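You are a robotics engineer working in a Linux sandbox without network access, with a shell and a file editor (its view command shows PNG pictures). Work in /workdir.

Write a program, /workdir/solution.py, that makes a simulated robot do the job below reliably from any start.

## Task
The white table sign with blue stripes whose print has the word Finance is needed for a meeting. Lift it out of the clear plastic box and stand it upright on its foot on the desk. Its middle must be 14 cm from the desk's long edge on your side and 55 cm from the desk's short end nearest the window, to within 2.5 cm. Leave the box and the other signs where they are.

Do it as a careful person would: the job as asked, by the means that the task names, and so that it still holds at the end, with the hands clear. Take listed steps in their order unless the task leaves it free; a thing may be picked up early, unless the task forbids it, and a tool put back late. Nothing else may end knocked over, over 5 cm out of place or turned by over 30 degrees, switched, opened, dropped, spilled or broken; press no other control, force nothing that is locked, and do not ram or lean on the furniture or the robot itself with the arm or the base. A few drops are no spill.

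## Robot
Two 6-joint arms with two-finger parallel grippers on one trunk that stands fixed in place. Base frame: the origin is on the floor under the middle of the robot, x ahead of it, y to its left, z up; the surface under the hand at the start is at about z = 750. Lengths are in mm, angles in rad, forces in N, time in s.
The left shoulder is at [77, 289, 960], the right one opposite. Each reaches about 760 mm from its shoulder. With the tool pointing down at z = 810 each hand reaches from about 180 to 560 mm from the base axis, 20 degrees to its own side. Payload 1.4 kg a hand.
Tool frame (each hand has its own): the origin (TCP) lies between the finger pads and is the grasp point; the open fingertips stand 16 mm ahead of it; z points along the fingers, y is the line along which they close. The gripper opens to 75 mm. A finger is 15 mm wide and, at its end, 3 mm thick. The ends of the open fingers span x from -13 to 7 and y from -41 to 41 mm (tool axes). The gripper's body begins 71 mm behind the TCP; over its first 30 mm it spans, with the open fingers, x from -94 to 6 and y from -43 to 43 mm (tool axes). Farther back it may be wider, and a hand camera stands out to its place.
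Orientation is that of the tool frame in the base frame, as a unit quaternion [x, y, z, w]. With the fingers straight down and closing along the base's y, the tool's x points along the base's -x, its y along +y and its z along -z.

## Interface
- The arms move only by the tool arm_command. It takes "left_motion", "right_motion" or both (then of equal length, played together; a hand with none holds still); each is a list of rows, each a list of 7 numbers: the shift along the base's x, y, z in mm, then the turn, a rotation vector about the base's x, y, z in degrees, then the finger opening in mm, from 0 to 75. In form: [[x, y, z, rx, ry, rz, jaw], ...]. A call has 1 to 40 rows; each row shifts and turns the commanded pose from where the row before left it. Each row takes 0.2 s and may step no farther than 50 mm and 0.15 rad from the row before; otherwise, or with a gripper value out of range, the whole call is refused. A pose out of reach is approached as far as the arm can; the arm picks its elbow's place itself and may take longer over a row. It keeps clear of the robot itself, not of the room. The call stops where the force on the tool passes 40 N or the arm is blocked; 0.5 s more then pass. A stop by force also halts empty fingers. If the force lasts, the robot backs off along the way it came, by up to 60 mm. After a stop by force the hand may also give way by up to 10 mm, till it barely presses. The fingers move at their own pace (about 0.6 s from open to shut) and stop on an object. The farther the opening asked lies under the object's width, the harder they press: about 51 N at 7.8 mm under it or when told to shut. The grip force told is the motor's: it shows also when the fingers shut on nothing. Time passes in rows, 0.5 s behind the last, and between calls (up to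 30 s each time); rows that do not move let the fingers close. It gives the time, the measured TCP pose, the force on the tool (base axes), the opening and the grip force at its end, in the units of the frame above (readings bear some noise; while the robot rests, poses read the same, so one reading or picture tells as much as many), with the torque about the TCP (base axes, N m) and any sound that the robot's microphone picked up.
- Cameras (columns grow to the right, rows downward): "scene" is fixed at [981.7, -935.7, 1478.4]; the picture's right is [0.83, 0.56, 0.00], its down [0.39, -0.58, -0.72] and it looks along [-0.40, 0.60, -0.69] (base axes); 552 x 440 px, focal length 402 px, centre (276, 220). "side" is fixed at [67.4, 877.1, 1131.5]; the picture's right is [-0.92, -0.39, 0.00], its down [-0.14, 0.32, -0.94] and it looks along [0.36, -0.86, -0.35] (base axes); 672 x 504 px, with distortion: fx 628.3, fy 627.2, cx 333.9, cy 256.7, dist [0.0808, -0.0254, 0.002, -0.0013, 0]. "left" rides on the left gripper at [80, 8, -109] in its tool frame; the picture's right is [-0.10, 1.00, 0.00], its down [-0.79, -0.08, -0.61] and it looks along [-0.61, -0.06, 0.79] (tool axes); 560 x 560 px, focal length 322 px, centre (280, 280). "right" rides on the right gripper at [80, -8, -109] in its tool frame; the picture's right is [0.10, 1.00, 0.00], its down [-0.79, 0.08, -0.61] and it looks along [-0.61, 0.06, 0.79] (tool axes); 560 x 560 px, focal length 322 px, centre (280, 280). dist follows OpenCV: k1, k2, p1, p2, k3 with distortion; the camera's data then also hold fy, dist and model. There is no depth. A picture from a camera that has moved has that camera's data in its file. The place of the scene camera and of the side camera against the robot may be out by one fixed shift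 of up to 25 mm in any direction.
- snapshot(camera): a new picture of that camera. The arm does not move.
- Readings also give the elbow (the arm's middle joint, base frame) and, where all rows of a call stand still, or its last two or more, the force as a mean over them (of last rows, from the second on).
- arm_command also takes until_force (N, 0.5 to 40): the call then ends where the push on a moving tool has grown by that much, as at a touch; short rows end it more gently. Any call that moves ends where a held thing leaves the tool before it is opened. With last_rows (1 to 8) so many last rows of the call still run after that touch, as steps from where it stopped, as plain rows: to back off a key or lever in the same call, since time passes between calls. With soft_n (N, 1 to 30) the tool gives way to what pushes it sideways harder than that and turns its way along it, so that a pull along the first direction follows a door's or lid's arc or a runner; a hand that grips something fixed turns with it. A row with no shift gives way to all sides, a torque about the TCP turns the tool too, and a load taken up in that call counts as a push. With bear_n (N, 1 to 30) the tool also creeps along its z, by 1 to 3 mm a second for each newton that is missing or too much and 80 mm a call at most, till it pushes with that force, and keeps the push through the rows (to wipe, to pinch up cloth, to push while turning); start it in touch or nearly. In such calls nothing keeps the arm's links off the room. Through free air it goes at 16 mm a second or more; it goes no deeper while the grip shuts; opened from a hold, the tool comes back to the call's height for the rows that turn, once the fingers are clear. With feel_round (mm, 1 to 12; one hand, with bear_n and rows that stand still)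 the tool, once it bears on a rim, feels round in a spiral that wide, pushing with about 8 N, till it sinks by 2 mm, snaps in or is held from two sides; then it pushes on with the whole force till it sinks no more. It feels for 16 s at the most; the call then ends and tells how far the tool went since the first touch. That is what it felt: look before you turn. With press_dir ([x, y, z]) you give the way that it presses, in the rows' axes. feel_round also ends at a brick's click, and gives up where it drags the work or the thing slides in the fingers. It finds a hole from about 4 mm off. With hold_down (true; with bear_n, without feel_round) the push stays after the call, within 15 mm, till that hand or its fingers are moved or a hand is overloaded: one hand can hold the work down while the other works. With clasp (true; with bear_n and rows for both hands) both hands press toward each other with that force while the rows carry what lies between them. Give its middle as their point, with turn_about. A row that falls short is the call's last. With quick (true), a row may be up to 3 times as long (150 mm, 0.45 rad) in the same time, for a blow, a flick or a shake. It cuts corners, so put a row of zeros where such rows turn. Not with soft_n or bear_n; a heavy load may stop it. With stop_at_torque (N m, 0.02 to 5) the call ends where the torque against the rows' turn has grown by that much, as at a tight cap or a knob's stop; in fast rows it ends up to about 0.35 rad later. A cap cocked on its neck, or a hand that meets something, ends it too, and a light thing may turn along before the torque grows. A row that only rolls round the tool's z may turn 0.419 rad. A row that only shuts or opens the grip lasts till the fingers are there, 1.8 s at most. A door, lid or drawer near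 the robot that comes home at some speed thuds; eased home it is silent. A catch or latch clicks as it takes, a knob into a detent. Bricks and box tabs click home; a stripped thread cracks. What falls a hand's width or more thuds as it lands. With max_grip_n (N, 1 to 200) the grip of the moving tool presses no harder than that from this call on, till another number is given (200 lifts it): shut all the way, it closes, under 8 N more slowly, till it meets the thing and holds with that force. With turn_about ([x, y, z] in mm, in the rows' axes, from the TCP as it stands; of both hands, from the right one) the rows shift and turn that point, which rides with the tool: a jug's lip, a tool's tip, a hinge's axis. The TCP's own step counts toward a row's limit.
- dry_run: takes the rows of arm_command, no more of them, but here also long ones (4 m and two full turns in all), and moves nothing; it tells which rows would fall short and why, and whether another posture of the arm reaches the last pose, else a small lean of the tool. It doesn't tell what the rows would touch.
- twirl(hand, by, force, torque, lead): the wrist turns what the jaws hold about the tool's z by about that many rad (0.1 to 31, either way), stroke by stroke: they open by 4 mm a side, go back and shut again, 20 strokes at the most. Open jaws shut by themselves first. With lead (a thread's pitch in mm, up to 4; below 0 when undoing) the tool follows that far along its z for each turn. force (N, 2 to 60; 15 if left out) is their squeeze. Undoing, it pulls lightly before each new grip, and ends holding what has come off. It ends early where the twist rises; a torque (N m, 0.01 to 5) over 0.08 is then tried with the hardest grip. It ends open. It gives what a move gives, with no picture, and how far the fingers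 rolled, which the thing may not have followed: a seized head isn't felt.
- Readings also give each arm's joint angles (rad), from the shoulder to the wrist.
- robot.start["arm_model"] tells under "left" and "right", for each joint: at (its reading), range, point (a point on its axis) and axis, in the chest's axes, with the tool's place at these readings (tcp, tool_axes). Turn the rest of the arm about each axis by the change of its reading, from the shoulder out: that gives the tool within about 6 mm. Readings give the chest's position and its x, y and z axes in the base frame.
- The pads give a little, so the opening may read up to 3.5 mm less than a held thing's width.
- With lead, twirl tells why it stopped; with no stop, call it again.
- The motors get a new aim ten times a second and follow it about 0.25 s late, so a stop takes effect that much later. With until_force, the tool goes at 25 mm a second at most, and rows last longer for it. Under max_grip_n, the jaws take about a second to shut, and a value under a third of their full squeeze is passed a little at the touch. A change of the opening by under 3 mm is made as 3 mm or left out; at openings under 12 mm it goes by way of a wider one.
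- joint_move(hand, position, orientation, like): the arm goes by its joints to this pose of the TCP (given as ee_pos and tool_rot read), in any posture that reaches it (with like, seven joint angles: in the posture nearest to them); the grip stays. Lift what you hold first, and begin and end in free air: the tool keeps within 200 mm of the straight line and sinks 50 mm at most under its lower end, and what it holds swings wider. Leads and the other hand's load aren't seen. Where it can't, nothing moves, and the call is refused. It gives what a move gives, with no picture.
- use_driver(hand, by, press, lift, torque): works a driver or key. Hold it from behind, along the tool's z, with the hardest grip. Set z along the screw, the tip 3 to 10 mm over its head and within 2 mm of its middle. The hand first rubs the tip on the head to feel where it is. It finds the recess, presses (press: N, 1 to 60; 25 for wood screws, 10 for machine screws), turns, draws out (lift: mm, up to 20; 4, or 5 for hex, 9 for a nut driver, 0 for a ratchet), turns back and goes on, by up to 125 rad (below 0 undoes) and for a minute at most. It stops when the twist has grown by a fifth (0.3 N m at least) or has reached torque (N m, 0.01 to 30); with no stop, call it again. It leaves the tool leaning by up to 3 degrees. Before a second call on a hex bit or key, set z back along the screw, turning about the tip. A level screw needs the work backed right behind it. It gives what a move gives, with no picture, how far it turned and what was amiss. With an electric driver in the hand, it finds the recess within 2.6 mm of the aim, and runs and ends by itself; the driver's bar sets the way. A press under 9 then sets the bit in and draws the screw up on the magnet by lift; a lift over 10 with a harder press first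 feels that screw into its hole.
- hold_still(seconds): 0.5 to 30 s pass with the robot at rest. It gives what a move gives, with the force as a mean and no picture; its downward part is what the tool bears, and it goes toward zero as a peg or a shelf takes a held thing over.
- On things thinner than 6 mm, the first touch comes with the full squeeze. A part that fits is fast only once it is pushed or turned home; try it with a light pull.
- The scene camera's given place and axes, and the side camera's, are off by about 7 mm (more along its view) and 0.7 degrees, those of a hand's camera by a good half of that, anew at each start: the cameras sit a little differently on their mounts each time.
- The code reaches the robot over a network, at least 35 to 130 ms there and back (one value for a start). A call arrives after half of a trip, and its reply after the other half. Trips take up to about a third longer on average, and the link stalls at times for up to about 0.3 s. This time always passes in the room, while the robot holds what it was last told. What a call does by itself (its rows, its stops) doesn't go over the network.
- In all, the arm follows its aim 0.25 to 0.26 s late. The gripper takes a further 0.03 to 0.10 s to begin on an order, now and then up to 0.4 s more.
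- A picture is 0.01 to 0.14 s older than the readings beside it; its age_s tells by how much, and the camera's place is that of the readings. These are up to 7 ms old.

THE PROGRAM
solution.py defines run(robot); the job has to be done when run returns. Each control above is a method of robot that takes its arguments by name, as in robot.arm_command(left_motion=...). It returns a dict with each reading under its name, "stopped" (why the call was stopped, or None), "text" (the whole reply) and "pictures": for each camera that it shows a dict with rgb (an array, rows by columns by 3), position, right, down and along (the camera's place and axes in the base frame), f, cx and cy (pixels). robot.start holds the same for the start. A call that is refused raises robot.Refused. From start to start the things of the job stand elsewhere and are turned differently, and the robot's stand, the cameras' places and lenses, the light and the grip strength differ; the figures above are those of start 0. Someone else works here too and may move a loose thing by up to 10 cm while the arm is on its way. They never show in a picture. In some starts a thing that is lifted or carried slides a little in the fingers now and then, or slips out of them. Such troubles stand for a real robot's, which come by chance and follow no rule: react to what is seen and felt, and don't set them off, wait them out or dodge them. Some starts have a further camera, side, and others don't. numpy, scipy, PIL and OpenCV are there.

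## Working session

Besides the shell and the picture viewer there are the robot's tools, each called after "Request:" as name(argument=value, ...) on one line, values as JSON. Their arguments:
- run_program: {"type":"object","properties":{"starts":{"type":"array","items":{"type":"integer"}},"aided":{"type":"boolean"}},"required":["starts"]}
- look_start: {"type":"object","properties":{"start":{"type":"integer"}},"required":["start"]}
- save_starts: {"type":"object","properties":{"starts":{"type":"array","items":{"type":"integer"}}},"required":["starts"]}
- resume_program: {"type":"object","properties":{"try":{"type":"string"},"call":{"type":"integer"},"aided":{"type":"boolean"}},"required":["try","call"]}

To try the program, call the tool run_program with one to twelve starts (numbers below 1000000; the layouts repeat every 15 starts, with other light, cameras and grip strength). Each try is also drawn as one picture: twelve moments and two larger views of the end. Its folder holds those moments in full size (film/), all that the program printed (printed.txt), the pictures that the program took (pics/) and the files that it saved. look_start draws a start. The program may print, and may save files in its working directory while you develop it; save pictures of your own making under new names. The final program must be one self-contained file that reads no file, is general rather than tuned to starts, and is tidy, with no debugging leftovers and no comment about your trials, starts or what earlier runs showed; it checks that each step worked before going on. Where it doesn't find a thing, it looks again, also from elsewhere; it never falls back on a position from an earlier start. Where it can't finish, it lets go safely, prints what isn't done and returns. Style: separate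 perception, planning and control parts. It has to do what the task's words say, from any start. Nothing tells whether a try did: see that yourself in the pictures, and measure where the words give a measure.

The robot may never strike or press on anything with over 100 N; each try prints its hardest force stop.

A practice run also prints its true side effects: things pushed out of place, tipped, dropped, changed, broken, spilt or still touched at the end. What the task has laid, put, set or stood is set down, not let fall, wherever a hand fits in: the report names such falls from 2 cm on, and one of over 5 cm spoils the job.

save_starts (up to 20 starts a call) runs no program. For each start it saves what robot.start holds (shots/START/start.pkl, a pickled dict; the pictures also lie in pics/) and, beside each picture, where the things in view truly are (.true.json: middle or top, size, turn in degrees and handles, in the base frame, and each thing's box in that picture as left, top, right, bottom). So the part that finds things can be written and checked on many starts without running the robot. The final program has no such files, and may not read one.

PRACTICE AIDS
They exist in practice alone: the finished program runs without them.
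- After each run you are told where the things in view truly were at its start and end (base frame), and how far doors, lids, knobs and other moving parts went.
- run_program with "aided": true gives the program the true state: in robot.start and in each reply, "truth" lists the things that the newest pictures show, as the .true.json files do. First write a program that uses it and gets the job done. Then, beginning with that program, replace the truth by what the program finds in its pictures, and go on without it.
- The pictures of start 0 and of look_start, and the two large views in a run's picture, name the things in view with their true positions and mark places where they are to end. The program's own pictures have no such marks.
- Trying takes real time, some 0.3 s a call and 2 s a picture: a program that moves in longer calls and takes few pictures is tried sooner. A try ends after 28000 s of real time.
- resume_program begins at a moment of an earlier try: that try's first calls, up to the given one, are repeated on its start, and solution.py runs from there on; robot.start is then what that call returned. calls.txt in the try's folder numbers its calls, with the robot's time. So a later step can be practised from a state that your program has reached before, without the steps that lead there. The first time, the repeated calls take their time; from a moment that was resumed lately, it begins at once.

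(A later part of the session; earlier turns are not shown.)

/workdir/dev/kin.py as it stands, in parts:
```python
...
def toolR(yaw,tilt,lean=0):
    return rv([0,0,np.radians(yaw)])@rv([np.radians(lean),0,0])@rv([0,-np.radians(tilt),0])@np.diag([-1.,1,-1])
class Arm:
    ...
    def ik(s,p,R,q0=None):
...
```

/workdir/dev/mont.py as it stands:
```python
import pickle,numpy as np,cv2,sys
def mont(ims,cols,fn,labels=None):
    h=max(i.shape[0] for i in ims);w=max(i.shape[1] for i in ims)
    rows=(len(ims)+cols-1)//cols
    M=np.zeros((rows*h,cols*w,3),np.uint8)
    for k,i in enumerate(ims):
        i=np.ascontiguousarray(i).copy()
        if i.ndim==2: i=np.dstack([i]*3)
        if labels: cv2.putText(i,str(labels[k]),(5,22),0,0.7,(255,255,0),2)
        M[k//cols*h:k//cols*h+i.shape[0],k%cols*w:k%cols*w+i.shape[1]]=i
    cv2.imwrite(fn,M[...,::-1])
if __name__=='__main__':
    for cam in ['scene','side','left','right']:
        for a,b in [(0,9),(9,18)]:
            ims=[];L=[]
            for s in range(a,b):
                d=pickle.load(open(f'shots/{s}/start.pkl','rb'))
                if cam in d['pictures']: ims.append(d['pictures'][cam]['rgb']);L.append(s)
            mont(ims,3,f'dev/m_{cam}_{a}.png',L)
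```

View /workdir/runs/002_start0/film.png

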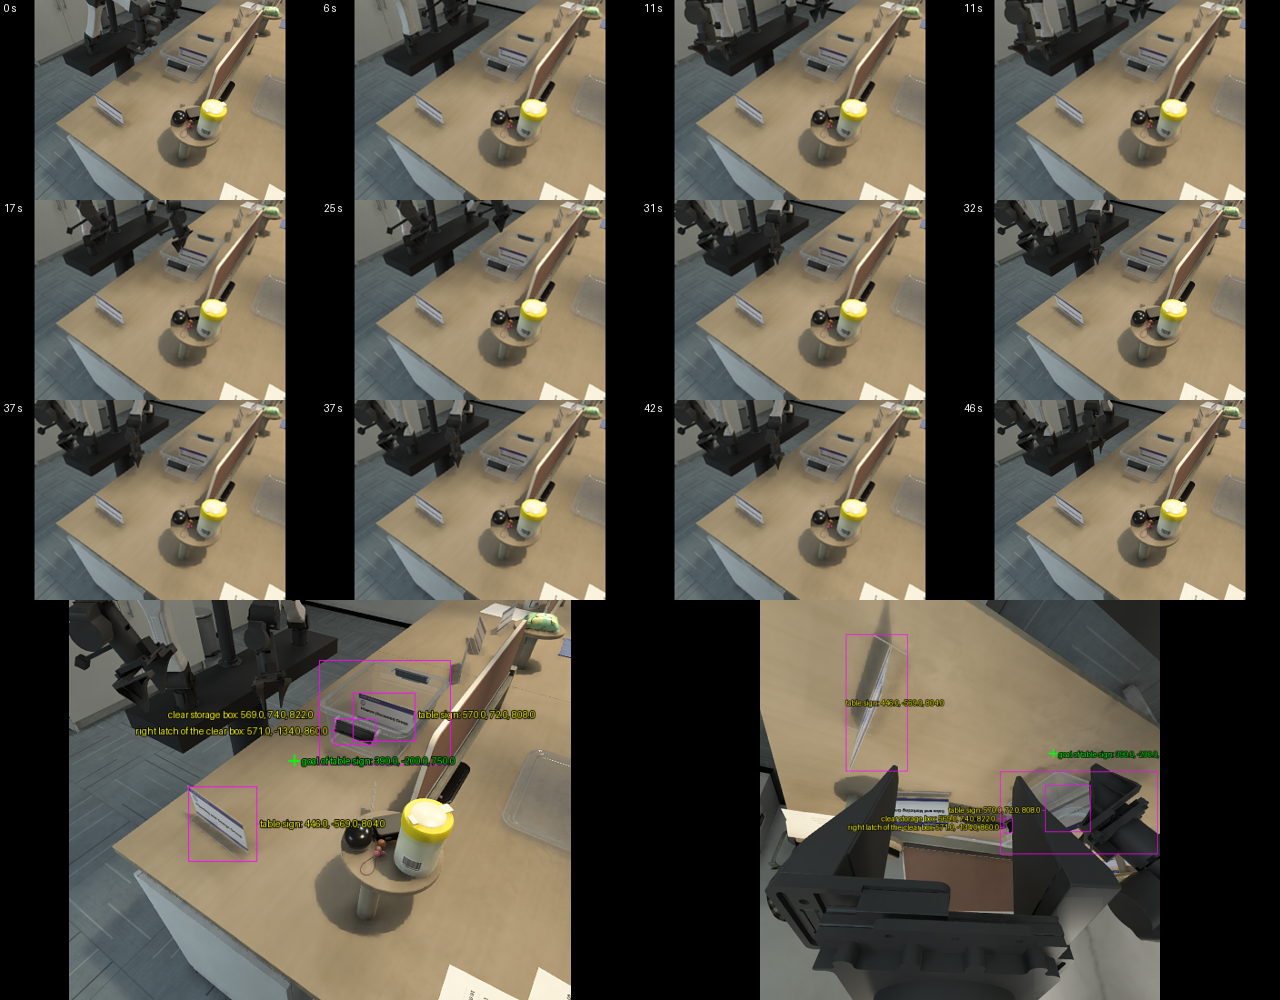

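```bash
cd /workdir; cat > dev/show.py <<'E'
import sys,cv2,glob,os
sys.path.insert(0,'/workdir/dev')
from mont import mont
d=sys.argv[1];cols=int(sys.argv[2]);sc=float(sys.argv[3])
ims=[];L=[]
for a in sys.argv[4:]:
    for f in sorted(glob.glob(f'{d}/pics/{a}*.png')):
        ims.append(cv2.resize(cv2.imread(f)[...,::-1],None,fx=sc,fy=sc,interpolation=cv2.INTER_AREA));L.append(os.path.basename(f)[:-4])
mont(ims,cols,'/workdir/dev/v.png',L)
E
python3 dev/show.py runs/002_start0 3 0.8 003 004 010 011 013 020
```

```text
(no output)
```

View /workdir/dev/v.png

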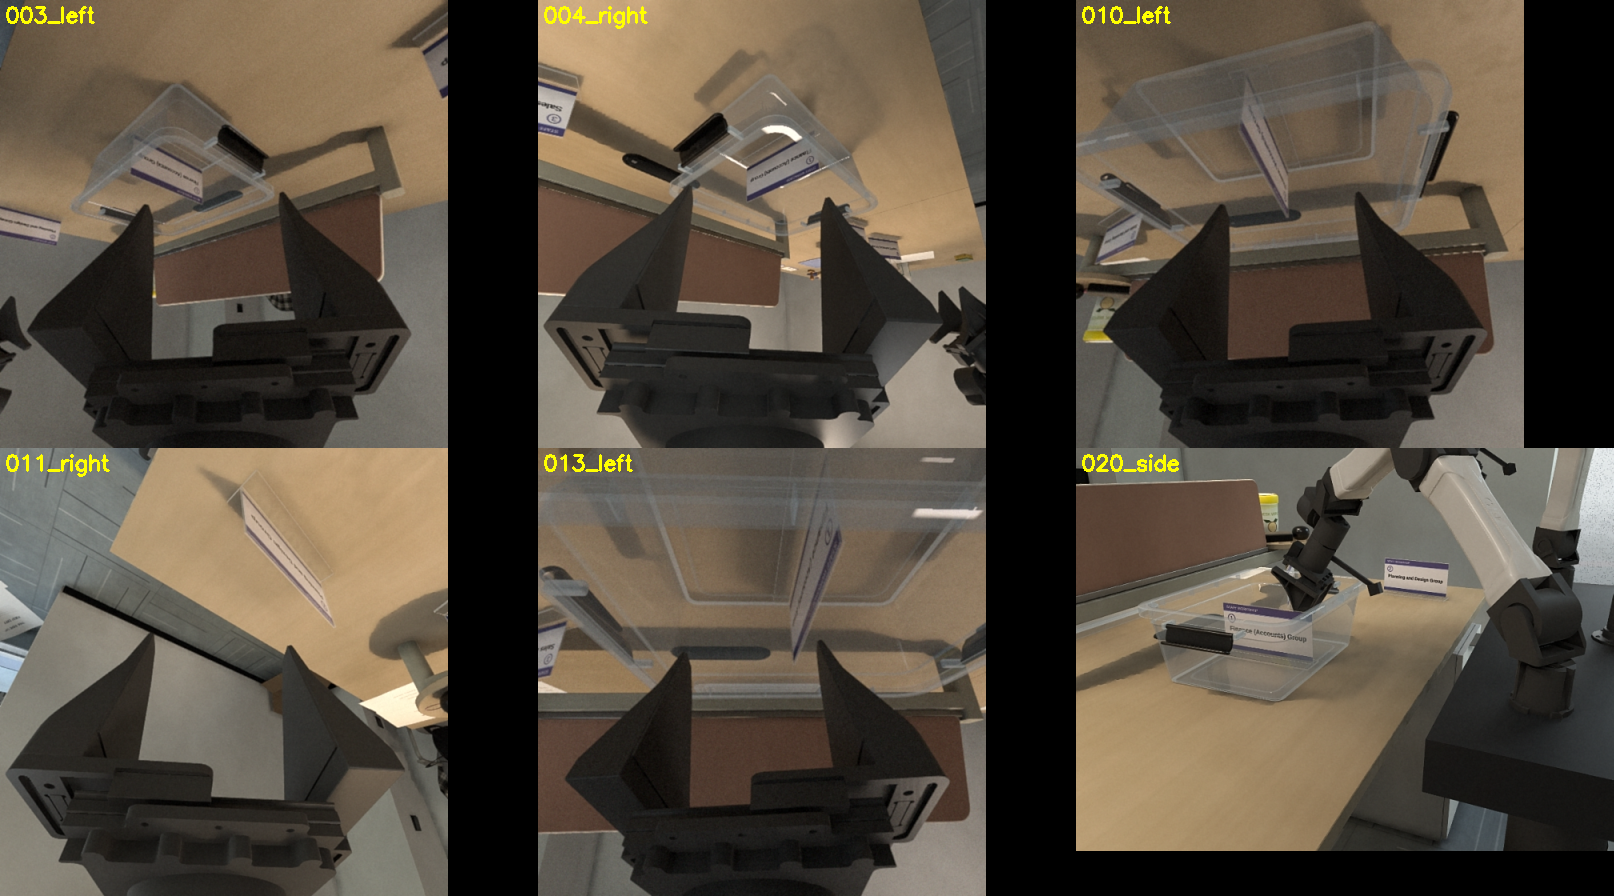

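```bash
cd /workdir; cat > dev/exp_common.py <<'E'
import pickle, time
np.set_printoptions(precision=1,suppress=True,linewidth=160)
class Ex:
    def __init__(s,robot):
        s.r=robot; s.last=robot.start; s.log=[('start',robot.start,robot.start)]; s.jaw={}
        s.arm={h:Arm(robot.start,h) for h in ('left','right')}
        for h in s.arm: s.jaw[h]=75
        s.truth=robot.start.get('truth')
    def pose(s,h): return np.array(s.last[h+'_ee_pos']),Rot.from_quat(s.last[h+'_tool_rot']).as_matrix()
    def note(s,tag,rep):
        if 'left_ee_pos' in rep: s.last=rep
        if rep.get('truth'): s.truth=rep['truth']
        s.log.append((tag,rep,s.last))
        return rep
    def rows(s,h,p,R,n,jaw):
        p0,R0=s.pose(h); dp=np.array(p,float)-p0; w=Rot.from_matrix(R@R0.T).as_rotvec()
        u=np.linspace(0,1,n+1); u=u*u*(3-2*u); du=np.diff(u)
        return [list(map(float,np.r_[dp*k,np.degrees(w)*k,jaw])) for k in du]
    def go(s,tag,speed=40,fix=0,**tg):
        kw={k:tg.pop(k) for k in list(tg) if k not in('left','right')}
        for it in range(fix+1):
            n=2
            for h,t in tg.items():
                p0,R0=s.pose(h)
                n=max(n,int(np.ceil(1.5*np.linalg.norm(t[0]-p0)/speed)),int(np.ceil(1.5*Rot.from_matrix(t[1]@R0.T).magnitude()/0.14)))
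            a={}
            for h,t in tg.items():
                if len(t)>2: s.jaw[h]=t[2]
                a[h+'_motion']=s.rows(h,t[0],t[1],n,s.jaw[h])
            rep=s.note(tag,s.r.arm_command(**a,**kw))
            for h,t in tg.items():
                p,R=s.pose(h)
                print(tag,h,'t',rep['time'],'tgt',np.array(t[0]),'err',p-t[0],np.degrees(Rot.from_matrix(R@t[1].T).as_rotvec()),'F',rep[h+'_force'],'w',rep[h+'_width'],rep[h+'_grip_force'],rep['stopped'],s.extra(rep))
        return rep
    def extra(s,rep): return [l for l in rep['text'].split('\n') if not any(k in l for k in('time:','_ee_','_tool_','_force','_torque','_width','_joint','_elbow','chest','joints allow'))]
    def step(s,tag,h,d,n=1,jaw=None,**kw):
        if jaw is not None: s.jaw[h]=jaw
        rep=s.note(tag,s.r.arm_command(**{h+'_motion':[[*map(float,np.array(d)/n),0,0,0,s.jaw[h]]]*n},**kw))
        print(tag,h,'t',rep['time'],'pos',s.pose(h)[0],'F',rep[h+'_force'],'T',rep[h+'_wrist_torque'],'w',rep[h+'_width'],rep[h+'_grip_force'],rep['stopped'],s.extra(rep))
    def snap(s,tag,c):
        return s.note(tag,s.r.snapshot(camera=c))
    def save(s): pickle.dump(s.log,open('log.pkl','wb'))
def things(tr):
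    return tr['things'] if isinstance(tr,dict) else tr
E
cat > dev/exp2.py <<'E'
def run(robot):
    e=Ex(robot)
    try: go(e,robot)
    finally: e.save()
def go(e,robot):
    T=things(robot.start['truth'])
    box=[t for t in T if t['name']=='clear storage box'][0]
    last=[np.array(box['centre'])]
    def sign(tag=''):
        S=[t for t in things(e.truth) if t['name']=='table sign']
        t=min(S,key=lambda t:np.linalg.norm(np.array(t['centre'])-last[0]))
        print('SIGN',tag,t['centre'],t['yaw'],t['tilt'],t['foot_top_z'],'| tcp',e.pose('left')[0]); return t
    desk=[t for t in T if t['name']=='right desk'][0]
    goal=np.array(desk['top'])+[-150,-70,0]; ex=goal[0]-140; ey=goal[1]-550
    A=np.array
    e.go('up',left=(e.pose('left')[0]*[1,1,0]+[0,0,1030],toolR(0,10)),right=(e.pose('right')[0]*[1,1,0]+[0,0,1030],toolR(0,10)))
    e.go('survey',left=(A([350,450,1080]),toolR(-30,22)),right=(A([350,-200,1080]),toolR(45,22)))
    e.snap('survey','left'); e.snap('survey','right'); e.snap('survey','scene')
    c=A(sign()['centre'])
    e.go('view2',left=(A([c[0]-90,c[1]+140,990]),toolR(-35,20)),right=(A([270,-600,1050]),toolR(-60,15)))
    e.snap('view2','left');e.snap('view2','right')
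    e.go('view3',left=(A([c[0]-70,c[1]+70,980]),toolR(-15,25)),right=(A([ex+60,ey+70,940]),toolR(-60,20)))
    e.snap('view3','left');e.snap('view3','right')
    c=A(sign()['centre'])
    g=A([c[0]-55,c[1],848]); R=toolR(0,35)
    e.go('pre',left=(g+[-10,0,110],R),right=(A([ex+50,ey+20,820]),toolR(-60,20)),fix=1)
    e.snap('pre','left');e.snap('pre','right')
    c=A(sign()['centre']); g=A([c[0]-55,c[1],848])
    e.go('pre2',left=(g+[0,0,50],R),right=(A([ex+40,ey+70,940]),toolR(-60,20))); e.snap('pre2','left')
    c=A(sign()['centre']); g=A([c[0]-55,c[1],848])
    e.go('rback',right=(A([270,-520,1020]),toolR(0,10)))
    e.go('rback',right=(A([330,-300,1020]),toolR(45,25)))
    e.go('down',left=(g,R),speed=15,fix=1); e.snap('down','left');e.snap('down','right'); sign('down')
    e.step('close','left',[0,0,0],3,jaw=0); e.snap('close','left');sign('close')
    if 'side' in robot.start['pictures']: e.snap('close','side')
    e.go('lift',left=(g+[-5,0,40],R),speed=25); e.snap('lift0','left');sign('lift0')
    e.go('lift',left=(g+[-10,0,175],R),speed=25,fix=1); e.snap('lift','left');e.snap('lift','right'); last[0]=e.pose('left')[0]; sign('lift')
    yaw=-50; R2=toolR(yaw,35); g2=goal+[-55*np.cos(np.radians(yaw)),-55*np.sin(np.radians(yaw)),94]
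    e.go('back',left=(A([400,min(g[1],100),1023]),toolR(-20,35)),right=(A([230,-480,1020]),toolR(30,15)))
    e.go('carry',left=(g2*[1,1,0]+[-20,50,1010],R2)); e.snap('carry','right');e.snap('carry','left');last[0]=e.pose('left')[0]; sign('carry')
    e.go('over',left=(g2+[0,0,25],R2),fix=1); e.snap('over','right'); e.snap('over','scene');e.snap('over','left');last[0]=e.pose('left')[0]; sign('over')
    for k in range(9):
        e.step('set','left',[0,0,-5])
    e.snap('set','right');sign('set')
    e.step('open','left',[0,0,0],3,jaw=50)
    e.go('away',left=(e.pose('left')[0]+[-30,30,100],R2)); e.snap('away','right');e.snap('away','left');e.snap('away','scene')
    print('GOAL',goal);sign('end')
E
cat dev/kin.py dev/exp_common.py dev/exp2.py > solution.py
python3 - <<'E'
import sys;sys.path.insert(0,'dev')
from kin import *
import pickle
d=pickle.load(open('shots/0/start.pkl','rb'))
L=Arm(d,'left');Rr=Arm(d,'right')
np.set_printoptions(precision=2,suppress=True)
for a,p,y,t in [(L,(350,450,1080),-30,22),(L,(530,382,990),-35,20),(L,(480,212,990),-35,20),(L,(383,360,990),-35,20),(L,(550,312,980),-15,25),(L,(500,142,980),-15,25),(L,(555,242,1023),0,35),(L,(505,72,1023),0,35),(L,(405,-208,869),-50,35),(L,(385,-158,1010),-50,35),(Rr,(350,-200,1080),45,22),(Rr,(270,-600,1050),-60,15),(Rr,(360,-730,940),-60,20),(Rr,(350,-780,820),-60,20),(Rr,(230,-480,1020),30,15),(Rr,(330,-300,1020),45,25)]:
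    print(p,a.ik(np.array(p,float),toolR(y,t)))
E
```

```text
(350, 450, 1080) (array([-0.53,  0.2 ,  1.19,  1.54,  1.24, -1.03]), np.float64(8.563612141884251))
(530, 382, 990) (array([-0.2 ,  0.83,  0.6 ,  1.47,  1.32, -0.78]), np.float64(0.04016418927847224))
(480, 212, 990) (array([ 0.19,  0.48,  1.18,  1.16,  1.43, -0.4 ]), np.float64(0.01669627311504308))
(383, 360, 990) (array([-0.22,  0.11,  1.66,  1.13,  1.32, -0.8 ]), np.float64(0.02683756053309882))
(550, 312, 980) (array([-0.04,  0.67,  0.94,  1.11,  1.44, -0.28]), np.float64(0.05432386489112461))
(500, 142, 980) (array([0.35, 0.54, 1.15, 1.02, 1.61, 0.08]), np.float64(0.06417028175099285))
(555, 242, 1023) (array([0.13, 0.52, 1.06, 0.95, 1.65, 0.11]), np.float64(0.003324868195396196))
(505, 72, 1023) (array([0.53, 0.59, 0.94, 1.06, 1.87, 0.45]), np.float64(0.008763959442635201))
(405, -208, 869) (array([0.99, 1.16, 0.56, 0.82, 1.64, 0.09]), np.float64(0.09938401150254679))
(385, -158, 1010) (array([0.96, 1.02, 0.24, 1.27, 1.62, 0.07]), np.float64(0.8485574951878164))
(350, -200, 1080) (array([ 0.3 ,  0.04,  1.38,  1.38,  1.39, -0.46]), np.float64(0.0034484389485356405))
(270, -600, 1050) (array([-0.96,  0.34,  1.12,  1.41,  1.59,  0.08]), np.float64(0.01558711725272299))
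(360, -730, 940) (array([-0.96,  1.02,  0.45,  1.32,  1.6 ,  0.08]), np.float64(0.09995830030235503))
(350, -780, 820) (array([-1.03,  1.22,  0.56,  1.02,  1.58,  0.02]), np.float64(0.07799853873900675))
(230, -480, 1020) (array([-0.82, -0.1 ,  1.74,  1.44,  1.32, -1.33]), np.float64(0.044088895757922575))
(330, -300, 1020) (array([-0.09, -0.16,  1.81,  1.2 ,  1.24, -0.82]), np.float64(0.0011114034703644201))
```

```bash
cd /workdir; sed -i 's/A(\[350,450,1080\]),toolR(-30,22)/A([340,440,1060]),toolR(-30,25)/; s/+\[-20,50,1010\]/+[-45,90,1010]/' dev/exp2.py; cat dev/kin.py dev/exp_common.py dev/exp2.py > solution.py
```

```text
(no output)
```

Request:
run_program(starts=[0,4,2], aided=true)

```text
start 0: the program ran to its end; ended at 52 s after 56 calls; force stops 0; side effects: none; picture: runs/003_start0/film.png
truly, at the start (base frame, mm): table sign middle [570.0, 72.0, 808.0], turned 0.0 degrees; right desk top [540.0, -130.0, 750.0], turned -90.0 degrees; right latch of the clear box middle [571.0, -134.0, 860.0], turned to 158.0 degrees (shut 0.0, open 158.0); clear storage box middle [569.0, 74.0, 822.0], turned -89.0 degrees; left latch of the clear box middle [567.0, 282.0, 860.0], turned to 158.0 degrees (shut 0.0, open 158.0); table sign middle [446.0, -569.0, 804.0], turned 174.0 degrees; table sign middle [761.0, -377.0, 804.0], turned -67.0 degrees
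truly, at the end (base frame, mm): table sign middle [395.0, -203.0, 804.0], turned -50.0 degrees; right desk top [540.0, -130.0, 750.0], turned -90.0 degrees; right latch of the clear box middle [571.0, -134.0, 860.0], turned to 158.0 degrees (shut 0.0, open 158.0); clear storage box middle [569.0, 74.0, 822.0], turned -89.0 degrees; table sign middle [446.0, -569.0, 804.0], turned 174.0 degrees
truly, parts that move: right latch of the clear box turns from 0 (shut) to 158 (open) degrees: 158 at the start, 158 to 158 on the way, 158 at the end; left latch of the clear box turns from 0 (shut) to 158 (open) degrees: 158 at the start, 158 to 158 on the way, 158 at the end; drawer key turns from 0 (shut) to 90 (open) degrees: 90 at the start, 90 to 90 on the way, 90 at the end; right pedestal top drawer slides from 0 (shut) to 360 (open) mm: 0 at the start, 0 to 0 on the way, 0 at the end; right cable flap turns from 0 (shut) to 100 (open) degrees: -0 at the start, -0 to -0 on the way, -0 at the end
ft left t 31.4 tgt [ 505.   72. 1023.] err [ 2.4 -1.5 12.3] [-0.8 -0.5 -0.1] F [-7.6, 5.6, -6.8] w 3.8 51.4 None []
lift left t 32.5 tgt [ 505.   72. 1023.] err [-0.1 -1.3 -5.7] [ 0.   0.8 -0.1] F [5.3, -3.1, 1.4] w 3.8 50.4 None []
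SIGN lift [560.0, 71.0, 978.0] 0.0 1 [923.0, 1033.0] | tcp [ 504.9   70.7 1017.3]
back left t 35.0 tgt [ 400.   72. 1023.] err [1.4 2.2 1. ] [-0.   0.1  0.9] F [3.4, -2.4, 1.6] w 3.8 50.5 None []
back right t 35.0 tgt [ 230 -480 1020] err [-0.6  4.9  0.4] [ 0.6 -0.6  0.3] F [-1.1, 2.1, -2.8] w 75.0 0.0 None []
carry left t 37.0 tgt [ 309.6  -67.9 1010. ] err [-1.   4.5  3.2] [-0.6 -0.   0.1] F [-3.9, 5.2, -4.1] w 3.8 51.0 None []
SIGN carry [344.0, -106.0, 973.0] -50.0 1 [918.0, 1028.0] | tcp [ 308.6  -63.4 1013.2]
over left t 39.3 tgt [ 354.6 -157.9  869. ] err [-1.1  0.5 -0.4] [-0.1  0.3 -0.9] F [-3.0, 6.5, -0.5] w 3.8 51.5 None []
over left t 40.3 tgt [ 354.6 -157.9  869. ] err [ 0.8 -0.8  1.7] [-0.2 -0.4 -0. ] F [-2.9, 5.5, -0.5] w 3.8 50.8 None []
SIGN over [392.0, -198.0, 829.0] -50.0 0 [775.0, 883.0] | tcp [ 355.4 -158.7  870.7]
set left t 41.5 pos [ 356.5 -159.3  868.2] F [1.5, -2.3, 0.1] T [0.15, 0.12, -0.01] w 3.8 50.9 None []
set left t 42.4 pos [ 356.2 -161.5  864.9] F [0.4, -1.1, 1.0] T [0.14, 0.12, -0.08] w 3.8 51.2 None []
set left t 43.2 pos [ 356.3 -161.5  860.5] F [0.1, 0.6, 0.4] T [0.1, 0.09, -0.08] w 3.8 50.7 None []
set left t 44.0 pos [ 356.3 -161.9  855.6] F [-0.5, -0.7, 1.5] T [0.1, 0.11, -0.04] w 3.8 51.4 None []
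set left t 44.9 pos [ 356.6 -162.1  850.6] F [0.5, 1.3, 0.2] T [0.1, 0.12, -0.03] w 3.8 50.9 None []
set left t 45.7 pos [ 356.6 -162.1  846.7] F [2.4, -2.5, 1.4] T [0.31, 0.24, -0.03] w 3.8 51.4 None []
set left t 46.5 pos [ 356.4 -162.3  846.3] F [1.5, -2.8, 3.8] T [0.4, 0.4, -0.05] w 3.8 51.3 None []
set left t 47.4 pos [ 356.6 -163.   845.6] F [0.4, -1.2, 5.5] T [0.49, 0.41, -0.03] w 3.8 50.7 None []
set left t 48.2 pos [ 357.8 -164.2  844.6] F [1.3, -2.4, 6.6] T [0.49, 0.38, -0.02] w 3.8 51.0 None []
SIGN set [395.0, -203.0, 804.0] -50.0 0 [750.0, 857.0] | tcp [ 357.8 -164.2  844.6]
open left t 50.4 pos [ 358.  -164.   845.6] F [-0.2, 0.1, 0.0] T [0.01, 0.01, -0.03] w 50.2 0.1 None ['left_mean force: [0.15, -0.08, 0.36]', 'right_mean force: [-0.53, 2.26, -1.58]']
away left t 52.0 tgt [ 328.  -134.   945.6] err [  4.1   0.1 -23.7] [0.7 0.3 0. ] F [2.7, -3.6, -1.9] w 50.2 0.0 None []
GOAL [ 390. -200.  750.]
SIGN end [395.0, -203.0, 804.0] -50.0 0 [750.0, 857.0] | tcp [ 332.1 -133.9  921.9]

start 4: the program ran to its end; ended at 53 s after 56 calls; force stops 0; side effects: none; picture: runs/003_start4/film.png
truly, at the start (base frame, mm): table sign middle [620.0, 242.0, 808.0], turned 0.0 degrees; right desk top [590.0, -180.0, 750.0], turned -90.0 degrees; table sign middle [496.0, -399.0, 804.0], turned 174.0 degrees; left latch of the clear box middle [617.0, 452.0, 860.0], turned to 158.0 degrees (shut 0.0, open 158.0); right latch of the clear box middle [621.0, 36.0, 860.0], turned to 158.0 degrees (shut 0.0, open 158.0); table sign middle [700.0, 600.0, 804.0], turned -76.0 degrees; clear storage box middle [619.0, 244.0, 822.0], turned -89.0 degrees
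truly, at the end (base frame, mm): table sign middle [610.0, 244.0, 808.0], turned 1.0 degrees; right desk top [590.0, -180.0, 750.0], turned -90.0 degrees; table sign middle [496.0, -399.0, 804.0], turned 174.0 degrees; right latch of the clear box middle [621.0, 36.0, 860.0], turned to 158.0 degrees (shut 0.0, open 158.0)
truly, parts that move: left latch of the clear box turns from 0 (shut) to 158 (open) degrees: 158 at the start, 158 to 158 on the way, 158 at the end; right latch of the clear box turns from 0 (shut) to 158 (open) degrees: 158 at the start, 158 to 158 on the way, 158 at the end; drawer key turns from 0 (shut) to 90 (open) degrees: 90 at the start, 90 to 90 on the way, 90 at the end; right pedestal top drawer slides from 0 (shut) to 360 (open) mm: 0 at the start, 0 to 0 on the way, 0 at the end
stopped in row 5 (left hand): the held thing left the tool; the commanded pose is now the measured one']
lift left t 33.1 tgt [ 555.  242. 1023.] err [-1.1  0.2 -0.4] [-0.   0.4 -0.3] F [-8.0, 1.3, -4.8] w 0.0 38.5 None []
SIGN lift [610.0, 244.0, 808.0] 1.0 0 [754.0, 861.0] | tcp [ 553.9  242.2 1022.6]
back left t 35.6 tgt [ 400  100 1023] err [ 1.2  0.  -1.6] [ 0.1 -0.   0.1] F [5.7, -3.2, 3.4] w 0.0 38.6 None []
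back right t 35.6 tgt [ 230 -480 1020] err [ 0.4  2.2 -0.4] [ 0.3 -0.3  0.1] F [-1.6, 4.9, -3.8] w 75.0 0.0 None []
carry left t 38.0 tgt [ 359.6 -117.9 1010. ] err [2.6 2.7 7.2] [-0.7 -0.5  1. ] F [-3.9, 6.7, -2.5] w 0.0 39.5 None []
SIGN carry [496.0, -399.0, 804.0] 174.0 0 [750.0, 857.0] | tcp [ 362.2 -115.2 1017.2]
over left t 40.3 tgt [ 404.6 -207.9  869. ] err [-1.1 -3.8  4.8] [-0.3 -0.3 -0.7] F [-3.8, 6.3, 0.6] w 0.0 38.7 None []
over left t 41.4 tgt [ 404.6 -207.9  869. ] err [ -2.8   1.1 -11.6] [ 0.8  0.7 -0.3] F [6.2, -8.0, 1.2] w 0.0 39.0 None []
SIGN over [496.0, -399.0, 804.0] 174.0 0 [750.0, 857.0] | tcp [ 401.8 -206.8  857.4]
set left t 42.6 pos [ 402.  -205.8  850.4] F [3.9, -6.2, -0.3] T [0.11, 0.05, -0.01] w 0.0 38.8 None []
set left t 43.4 pos [ 400.1 -205.1  842.8] F [2.4, -4.4, 0.9] T [0.09, 0.06, -0.05] w 0.0 39.0 None []
set left t 44.2 pos [ 401.9 -206.4  841.4] F [-3.3, 5.0, -0.5] T [-0.01, 0.0, -0.02] w 0.0 38.5 None []
set left t 45.2 pos [ 400.9 -206.1  834.9] F [6.9, -11.5, 0.3] T [0.07, 0.06, -0.02] w 0.0 39.1 None []
set left t 46.0 pos [ 401.6 -205.3  829.9] F [6.4, -10.0, -0.2] T [0.03, 0.01, -0.03] w 0.0 38.6 None []
set left t 46.9 pos [ 401.9 -206.2  828.6] F [2.1, -4.5, 1.1] T [0.07, 0.01, -0.03] w 0.0 38.4 None []
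set left t 47.7 pos [ 402.  -206.7  826.6] F [-1.5, 3.8, 0.4] T [-0.03, -0.07, 0.01] w 0.0 39.0 None []
set left t 48.5 pos [ 403.6 -208.   826.9] F [3.3, -5.2, 2.1] T [0.09, 0.04, 0.01] w 0.0 38.5 None []
set left t 49.4 pos [ 403.  -207.2  821.1] F [0.9, -1.4, 1.8] T [0.03, 0.04, 0.03] w 0.0 38.0 None []
SIGN set [496.0, -399.0, 804.0] 174.0 0 [750.0, 857.0] | tcp [ 403.  -207.2  821.1]
open left t 51.1 pos [ 403.  -207.2  820.8] F [-3.0, 2.9, 0.5] T [0.01, -0.02, 0.01] w 49.7 0.1 None ['left_mean force: [-2.68, 3.57, 0.73]', 'right_mean force: [-0.95, 2.18, -1.83]']
away left t 52.8 tgt [ 373.  -177.2  920.8] err [  2.8  -1.2 -13.9] [ 0.6  0.6 -0.1] F [3.6, -5.1, -0.5] w 49.7 0.1 None []
GOAL [ 440. -250.  750.]
SIGN end [496.0, -399.0, 804.0] 174.0 0 [750.0, 857.0] | tcp [ 375.8 -178.4  906.9]

start 2: the program ran to its end; ended at 48 s after 56 calls; force stops 0; side effects: none; picture: runs/003_start2/film.png
truly, at the start (base frame, mm): table sign middle [473.0, 219.0, 808.0], turned 0.0 degrees; right desk top [540.0, -80.0, 750.0], turned -90.0 degrees; left latch of the clear box middle [470.0, 429.0, 860.0], turned to 158.0 degrees (shut 0.0, open 158.0); right latch of the clear box middle [474.0, 13.0, 860.0], turned to 158.0 degrees (shut 0.0, open 158.0); clear storage box middle [472.0, 221.0, 822.0], turned -89.0 degrees; table sign middle [349.0, -421.0, 804.0], turned 174.0 degrees; table sign middle [650.0, 700.0, 804.0], turned -76.0 degrees
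truly, at the end (base frame, mm): table sign middle [408.0, -160.0, 804.0], turned -46.0 degrees; right desk top [540.0, -80.0, 750.0], turned -90.0 degrees; right latch of the clear box middle [473.0, 13.0, 860.0], turned to 158.0 degrees (shut 0.0, open 158.0); table sign middle [349.0, -421.0, 804.0], turned 174.0 degrees; clear storage box middle [471.0, 221.0, 822.0], turned -89.0 degrees; table sign middle [664.0, -230.0, 804.0], turned -67.0 degrees
truly, parts that move: left latch of the clear box turns from 0 (shut) to 158 (open) degrees: 158 at the start, 158 to 158 on the way, 158 at the end; right latch of the clear box turns from 0 (shut) to 158 (open) degrees: 158 at the start, 158 to 158 on the way, 158 at the end; drawer key turns from 0 (shut) to 90 (open) degrees: 90 at the start, 90 to 90 on the way, 90 at the end; right pedestal top drawer slides from 0 (shut) to 360 (open) mm: 0 at the start, 0 to 0 on the way, 0 at the end
873.8]
lift left t 28.7 tgt [ 408.  219. 1023.] err [ 0.3 -1.3  0.5] [0.1 0.6 0.3] F [-2.4, 2.3, -4.5] w 3.7 55.1 None []
lift left t 29.7 tgt [ 408.  219. 1023.] err [ 1.7 -0.3  1.6] [ 0.1 -0.2 -0.1] F [3.5, -1.6, 0.6] w 3.7 54.9 None []
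SIGN lift [462.0, 222.0, 982.0] 4.0 4 [922.0, 1042.0] | tcp [ 409.7  218.7 1024.6]
back left t 32.0 tgt [ 400  100 1023] err [-2.6  4.6  0.8] [-0.4 -0.1  0.7] F [-2.8, 2.8, -3.1] w 3.7 54.9 None []
back right t 32.0 tgt [ 230 -480 1020] err [ 1.3  3.2 -0.5] [ 0.2 -0.7  0.8] F [-0.7, 2.6, -2.9] w 75.0 0.0 None []
carry left t 33.8 tgt [ 309.6  -17.9 1010. ] err [0.7 2.8 1.5] [0.2 0.5 0.1] F [0.8, 0.1, -0.7] w 3.7 54.9 None []
SIGN carry [346.0, -46.0, 965.0] -46.0 5 [903.0, 1028.0] | tcp [ 310.3  -15.1 1011.5]
over left t 36.0 tgt [ 354.6 -107.9  869. ] err [-0.1  2.  -0.3] [-0.  -0.1 -0.8] F [-3.2, 5.0, -0.7] w 3.7 55.2 None []
over left t 37.0 tgt [ 354.6 -107.9  869. ] err [ 2.2 -1.6  0.6] [-0.1 -0.4 -0.1] F [-6.0, 7.6, -1.8] w 3.7 55.2 None []
SIGN over [394.0, -138.0, 820.0] -46.0 6 [756.0, 884.0] | tcp [ 356.8 -109.5  869.6]
set left t 38.0 pos [ 357.1 -110.3  866.8] F [-3.3, 4.6, 0.4] T [0.09, 0.08, 0.0] w 3.7 55.1 None []
set left t 38.8 pos [ 358.3 -111.9  864.7] F [0.9, -1.2, 0.8] T [0.11, 0.06, -0.03] w 3.7 54.7 None []
set left t 39.6 pos [ 358.7 -113.3  862.1] F [-0.2, 0.1, 1.3] T [0.07, 0.07, -0.01] w 3.7 55.1 None []
set left t 40.4 pos [ 360.3 -115.6  860.3] F [0.7, 1.1, 1.8] T [0.09, 0.02, -0.04] w 3.7 55.0 None []
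set left t 41.1 pos [ 362.1 -118.   858.5] F [-0.3, 0.5, 2.7] T [0.02, -0.03, -0.01] w 3.7 54.9 None []
set left t 42.0 pos [ 363.7 -120.9  855.9] F [0.7, 0.3, 2.1] T [-0.04, -0.1, -0.05] w 3.7 55.1 None []
set left t 42.8 pos [ 365.1 -123.   854.1] F [0.2, 0.8, 2.8] T [-0.1, -0.1, -0.02] w 3.7 54.9 None []
set left t 43.6 pos [ 367.  -125.1  851.9] F [0.3, 2.8, 4.1] T [-0.12, -0.14, 0.0] w 3.7 55.3 None []
set left t 44.4 pos [ 368.3 -127.4  850.2] F [-0.1, 0.9, 4.9] T [-0.14, -0.17, -0.05] w 3.7 54.4 None []
SIGN set [410.0, -158.0, 805.0] -46.0 3 [750.0, 860.0] | tcp [ 368.3 -127.4  850.2]
open left t 46.1 pos [ 363.1 -119.6  836.5] F [-0.7, 1.2, 1.5] T [-0.05, -0.04, -0.05] w 50.5 0.0 None ['left_mean force: [-0.78, 1.44, 1.78]', 'right_mean force: [-0.81, 1.86, -1.81]']
away left t 47.7 tgt [333.1 -89.6 936.5] err [ -3.1   4.1 -15.4] [1.5 1.2 0. ] F [0.7, -0.5, -2.8] w 50.5 0.1 None []
GOAL [ 390. -150.  750.]
SIGN end [408.0, -160.0, 804.0] -46.0 0 [750.0, 857.0] | tcp [330.  -85.5 921.1]
```

```bash
cd /workdir; for s in 4 2; do echo == $s; grep "^down\|^close\|^lift\|SIGN" runs/003_start$s/printed.txt | cut -c1-330|head -14; done; python3 dev/show.py runs/003_start0 4 0.7 01[0-9]_left 02[0-9]_left 03[0-9]_left 03[0-9]_right 02[0-9]_right; ls runs/003_start0/pics/*.png | xargs -n1 basename | tr '\n' ' '
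```

```text
== 4
SIGN  [620.0, 242.0, 808.0] 0.0 0 [754.0, 861.0] | tcp [ 339.8  442.9 1062.9]
SIGN  [620.0, 242.0, 808.0] 0.0 0 [754.0, 861.0] | tcp [551.5 311.  969.8]
SIGN  [620.0, 242.0, 808.0] 0.0 0 [754.0, 861.0] | tcp [554.8 240.  958.2]
SIGN  [620.0, 242.0, 808.0] 0.0 0 [754.0, 861.0] | tcp [565.5 239.8 911.5]
down left t 24.7 tgt [565. 242. 848.] err [ 2.3 -1.2  1.5] [ 0.   0.1 -0.1] F [-0.5, -0.7, 2.0] w 75.0 0.0 None []
down left t 25.7 tgt [565. 242. 848.] err [ 0.  -0.5 -1.8] [ 0.   0.4 -0.1] F [0.1, -1.0, 0.6] w 75.0 0.1 None []
SIGN down [620.0, 242.0, 808.0] 0.0 0 [754.0, 861.0] | tcp [565.  241.5 846.2]
close left t 27.6 pos [565.3 242.4 844.8] F [-1.6, -0.4, 1.2] T [-0.04, -0.04, 0.04] w 3.8 58.3 None ['left_mean force: [-0.9, -0.23, 0.65]', 'right_mean force: [2.57, -1.45, 2.13]']
SIGN close [620.0, 241.0, 808.0] 0.0 1 [754.0, 862.0] | tcp [565.3 242.4 844.8]
lift left t 29.1 tgt [560. 242. 888.] err [ -5.9   1.5 -17. ] [ 0.3  2.1 -0. ] F [1.6, -0.8, -2.5] w 3.2 57.9 None []
SIGN lift0 [607.0, 242.0, 810.0] -1.0 0 [756.0, 863.0] | tcp [554.1 243.5 871. ]
lift left t 31.2 tgt [ 555.  242. 1023.] err [  2.7   0.1 -87.8] [-0.1  0.6 -0.1] F [0.2, 0.1, -0.4] w 0.0 38.5 stopped in row 5 (left hand): the held thing left the tool; the commanded pose is now the measured one ['stopped in row 5 (left hand): the held thing left the tool; the commanded pose is now the measured one']
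lift left t 33.1 tgt [ 555.  242. 1023.] err [-1.1  0.2 -0.4] [-0.   0.4 -0.3] F [-8.0, 1.3, -4.8] w 0.0 38.5 None []
SIGN lift [610.0, 244.0, 808.0] 1.0 0 [754.0, 861.0] | tcp [ 553.9  242.2 1022.6]
== 2
SIGN  [473.0, 219.0, 808.0] 0.0 0 [754.0, 861.0] | tcp [ 338.   444.8 1064.2]
SIGN  [473.0, 219.0, 808.0] 0.0 0 [754.0, 861.0] | tcp [403.8 289.5 974.5]
SIGN  [473.0, 219.0, 808.0] 0.0 0 [754.0, 861.0] | tcp [407.7 218.9 957.4]
SIGN  [473.0, 219.0, 808.0] 0.0 0 [754.0, 861.0] | tcp [418.2 216.7 902.5]
down left t 22.1 tgt [418. 219. 848.] err [ 0.7 -1.2  1.4] [0.1 0.1 0. ] F [-0.6, -0.5, 2.2] w 75.0 0.1 None []
down left t 23.1 tgt [418. 219. 848.] err [ 0.2  0.  -0.3] [0.2 0.1 0.1] F [-0.3, -2.4, 1.0] w 75.0 0.0 None []
SIGN down [473.0, 219.0, 808.0] 0.0 0 [754.0, 861.0] | tcp [418.2 219.  847.7]
close left t 24.8 pos [418.9 220.  847.4] F [-1.1, -1.0, 1.8] T [0.07, 0.02, 0.06] w 3.7 55.1 None ['left_mean force: [-0.6, -1.08, 1.92]', 'right_mean force: [2.0, -0.89, 1.54]']
SIGN close [474.0, 223.0, 809.0] 3.0 2 [754.0, 863.0] | tcp [418.9 220.  847.4]
lift left t 26.2 tgt [413. 219. 888.] err [ -8.3   3.5 -14.2] [ 0.4  2.2 -0. ] F [-3.1, 1.9, -4.3] w 3.7 55.0 None []
SIGN lift0 [458.0, 227.0, 833.0] 4.0 3 [774.0, 891.0] | tcp [404.7 222.5 873.8]
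lift left t 28.7 tgt [ 408.  219. 1023.] err [ 0.3 -1.3  0.5] [0.1 0.6 0.3] F [-2.4, 2.3, -4.5] w 3.7 55.1 None []
lift left t 29.7 tgt [ 408.  219. 1023.] err [ 1.7 -0.3  1.6] [ 0.1 -0.2 -0.1] F [3.5, -1.6, 0.6] w 3.7 54.9 None []
SIGN lift [462.0, 222.0, 982.0] 4.0 4 [922.0, 1042.0] | tcp [ 409.7  218.7 1024.6]
000_left.png 000_right.png 000_scene.png 000_side.png 003_left.png 004_right.png 005_scene.png 007_left.png 008_right.png 011_left.png 012_right.png 015_left.png 016_right.png 018_left.png 025_left.png 026_right.png 028_left.png 029_side.png 031_left.png 035_left.png 036_right.png 040_right.png 041_left.png 044_right.png 045_scene.png 046_left.png 057_right.png 061_right.png 062_left.png 063_scene.png 
```

View /workdir/dev/v.png

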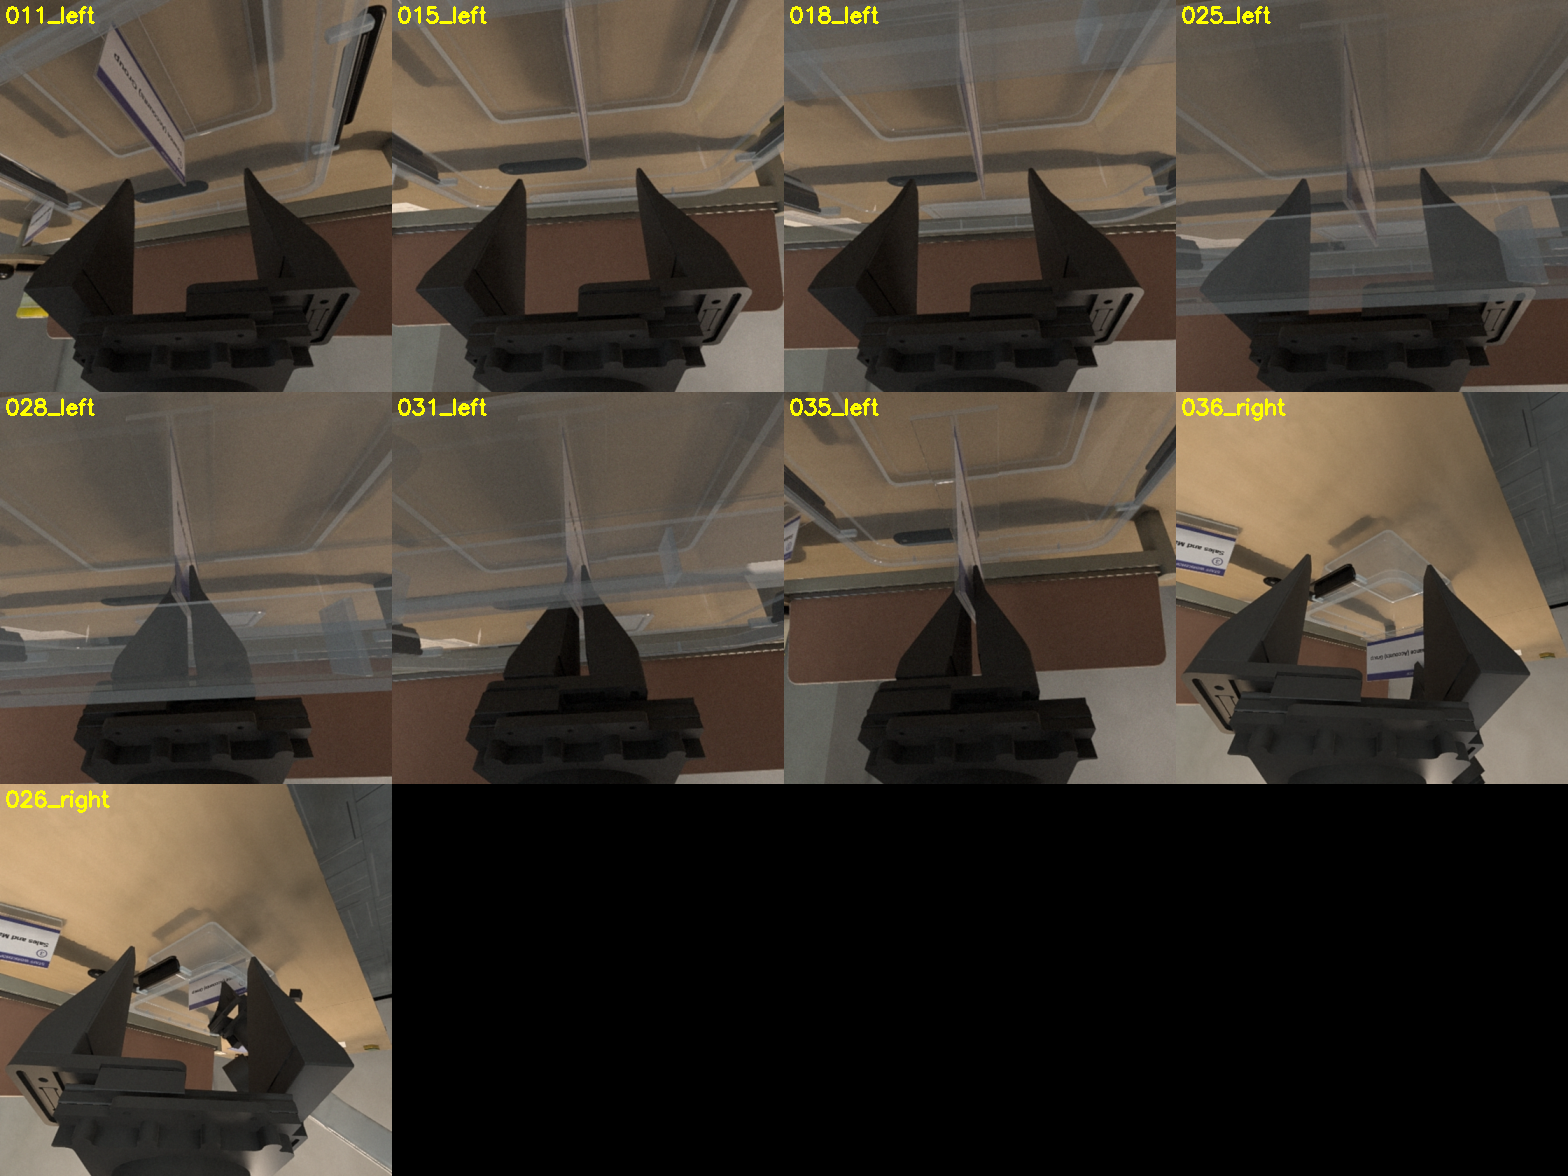

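```bash
cd /workdir; python3 - <<'E'
import pickle
L=pickle.load(open('runs/003_start2/log.pkl','rb'))
for tag,rep,last in L[24:40]:
    t=rep.get('truth'); 
    print(tag,list(rep.get('pictures',{})),None if t is None else [x['centre'] for x in (t['things'] if isinstance(t,dict) else t) if x['name']=='table sign'])
E
python3 dev/show.py runs/003_start0 4 0.7 003 004 007 008 012 016 044 061
```

```text
close [] [[474.0, 223.0, 809.0], [349.0, -421.0, 804.0], [664.0, -230.0, 804.0]]
close ['left'] [[474.0, 223.0, 809.0], [349.0, -421.0, 804.0], [664.0, -230.0, 804.0]]
close ['side'] [[474.0, 223.0, 809.0], [349.0, -421.0, 804.0], [664.0, -230.0, 804.0]]
lift [] [[458.0, 227.0, 833.0], [349.0, -421.0, 804.0], [664.0, -230.0, 804.0]]
lift0 ['left'] [[458.0, 227.0, 833.0], [349.0, -421.0, 804.0], [664.0, -230.0, 804.0]]
lift [] [[460.0, 222.0, 980.0], [349.0, -421.0, 804.0], [664.0, -230.0, 804.0]]
lift [] [[462.0, 222.0, 982.0], [349.0, -421.0, 804.0], [664.0, -230.0, 804.0]]
lift ['left'] [[462.0, 222.0, 982.0], [349.0, -421.0, 804.0], [664.0, -230.0, 804.0]]
lift ['right'] [[462.0, 222.0, 982.0], [349.0, -421.0, 804.0], [664.0, -230.0, 804.0]]
back [] [[447.0, 94.0, 980.0], [349.0, -421.0, 804.0]]
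carry [] [[346.0, -46.0, 965.0], [349.0, -421.0, 804.0]]
carry ['right'] [[346.0, -46.0, 965.0], [349.0, -421.0, 804.0]]
carry ['left'] [[346.0, -46.0, 965.0], [349.0, -421.0, 804.0]]
over [] [[391.0, -134.0, 819.0], [349.0, -421.0, 804.0], [664.0, -230.0, 804.0]]
over [] [[394.0, -138.0, 820.0], [349.0, -421.0, 804.0], [664.0, -230.0, 804.0]]
over ['right'] [[394.0, -138.0, 820.0], [349.0, -421.0, 804.0], [664.0, -230.0, 804.0]]
```

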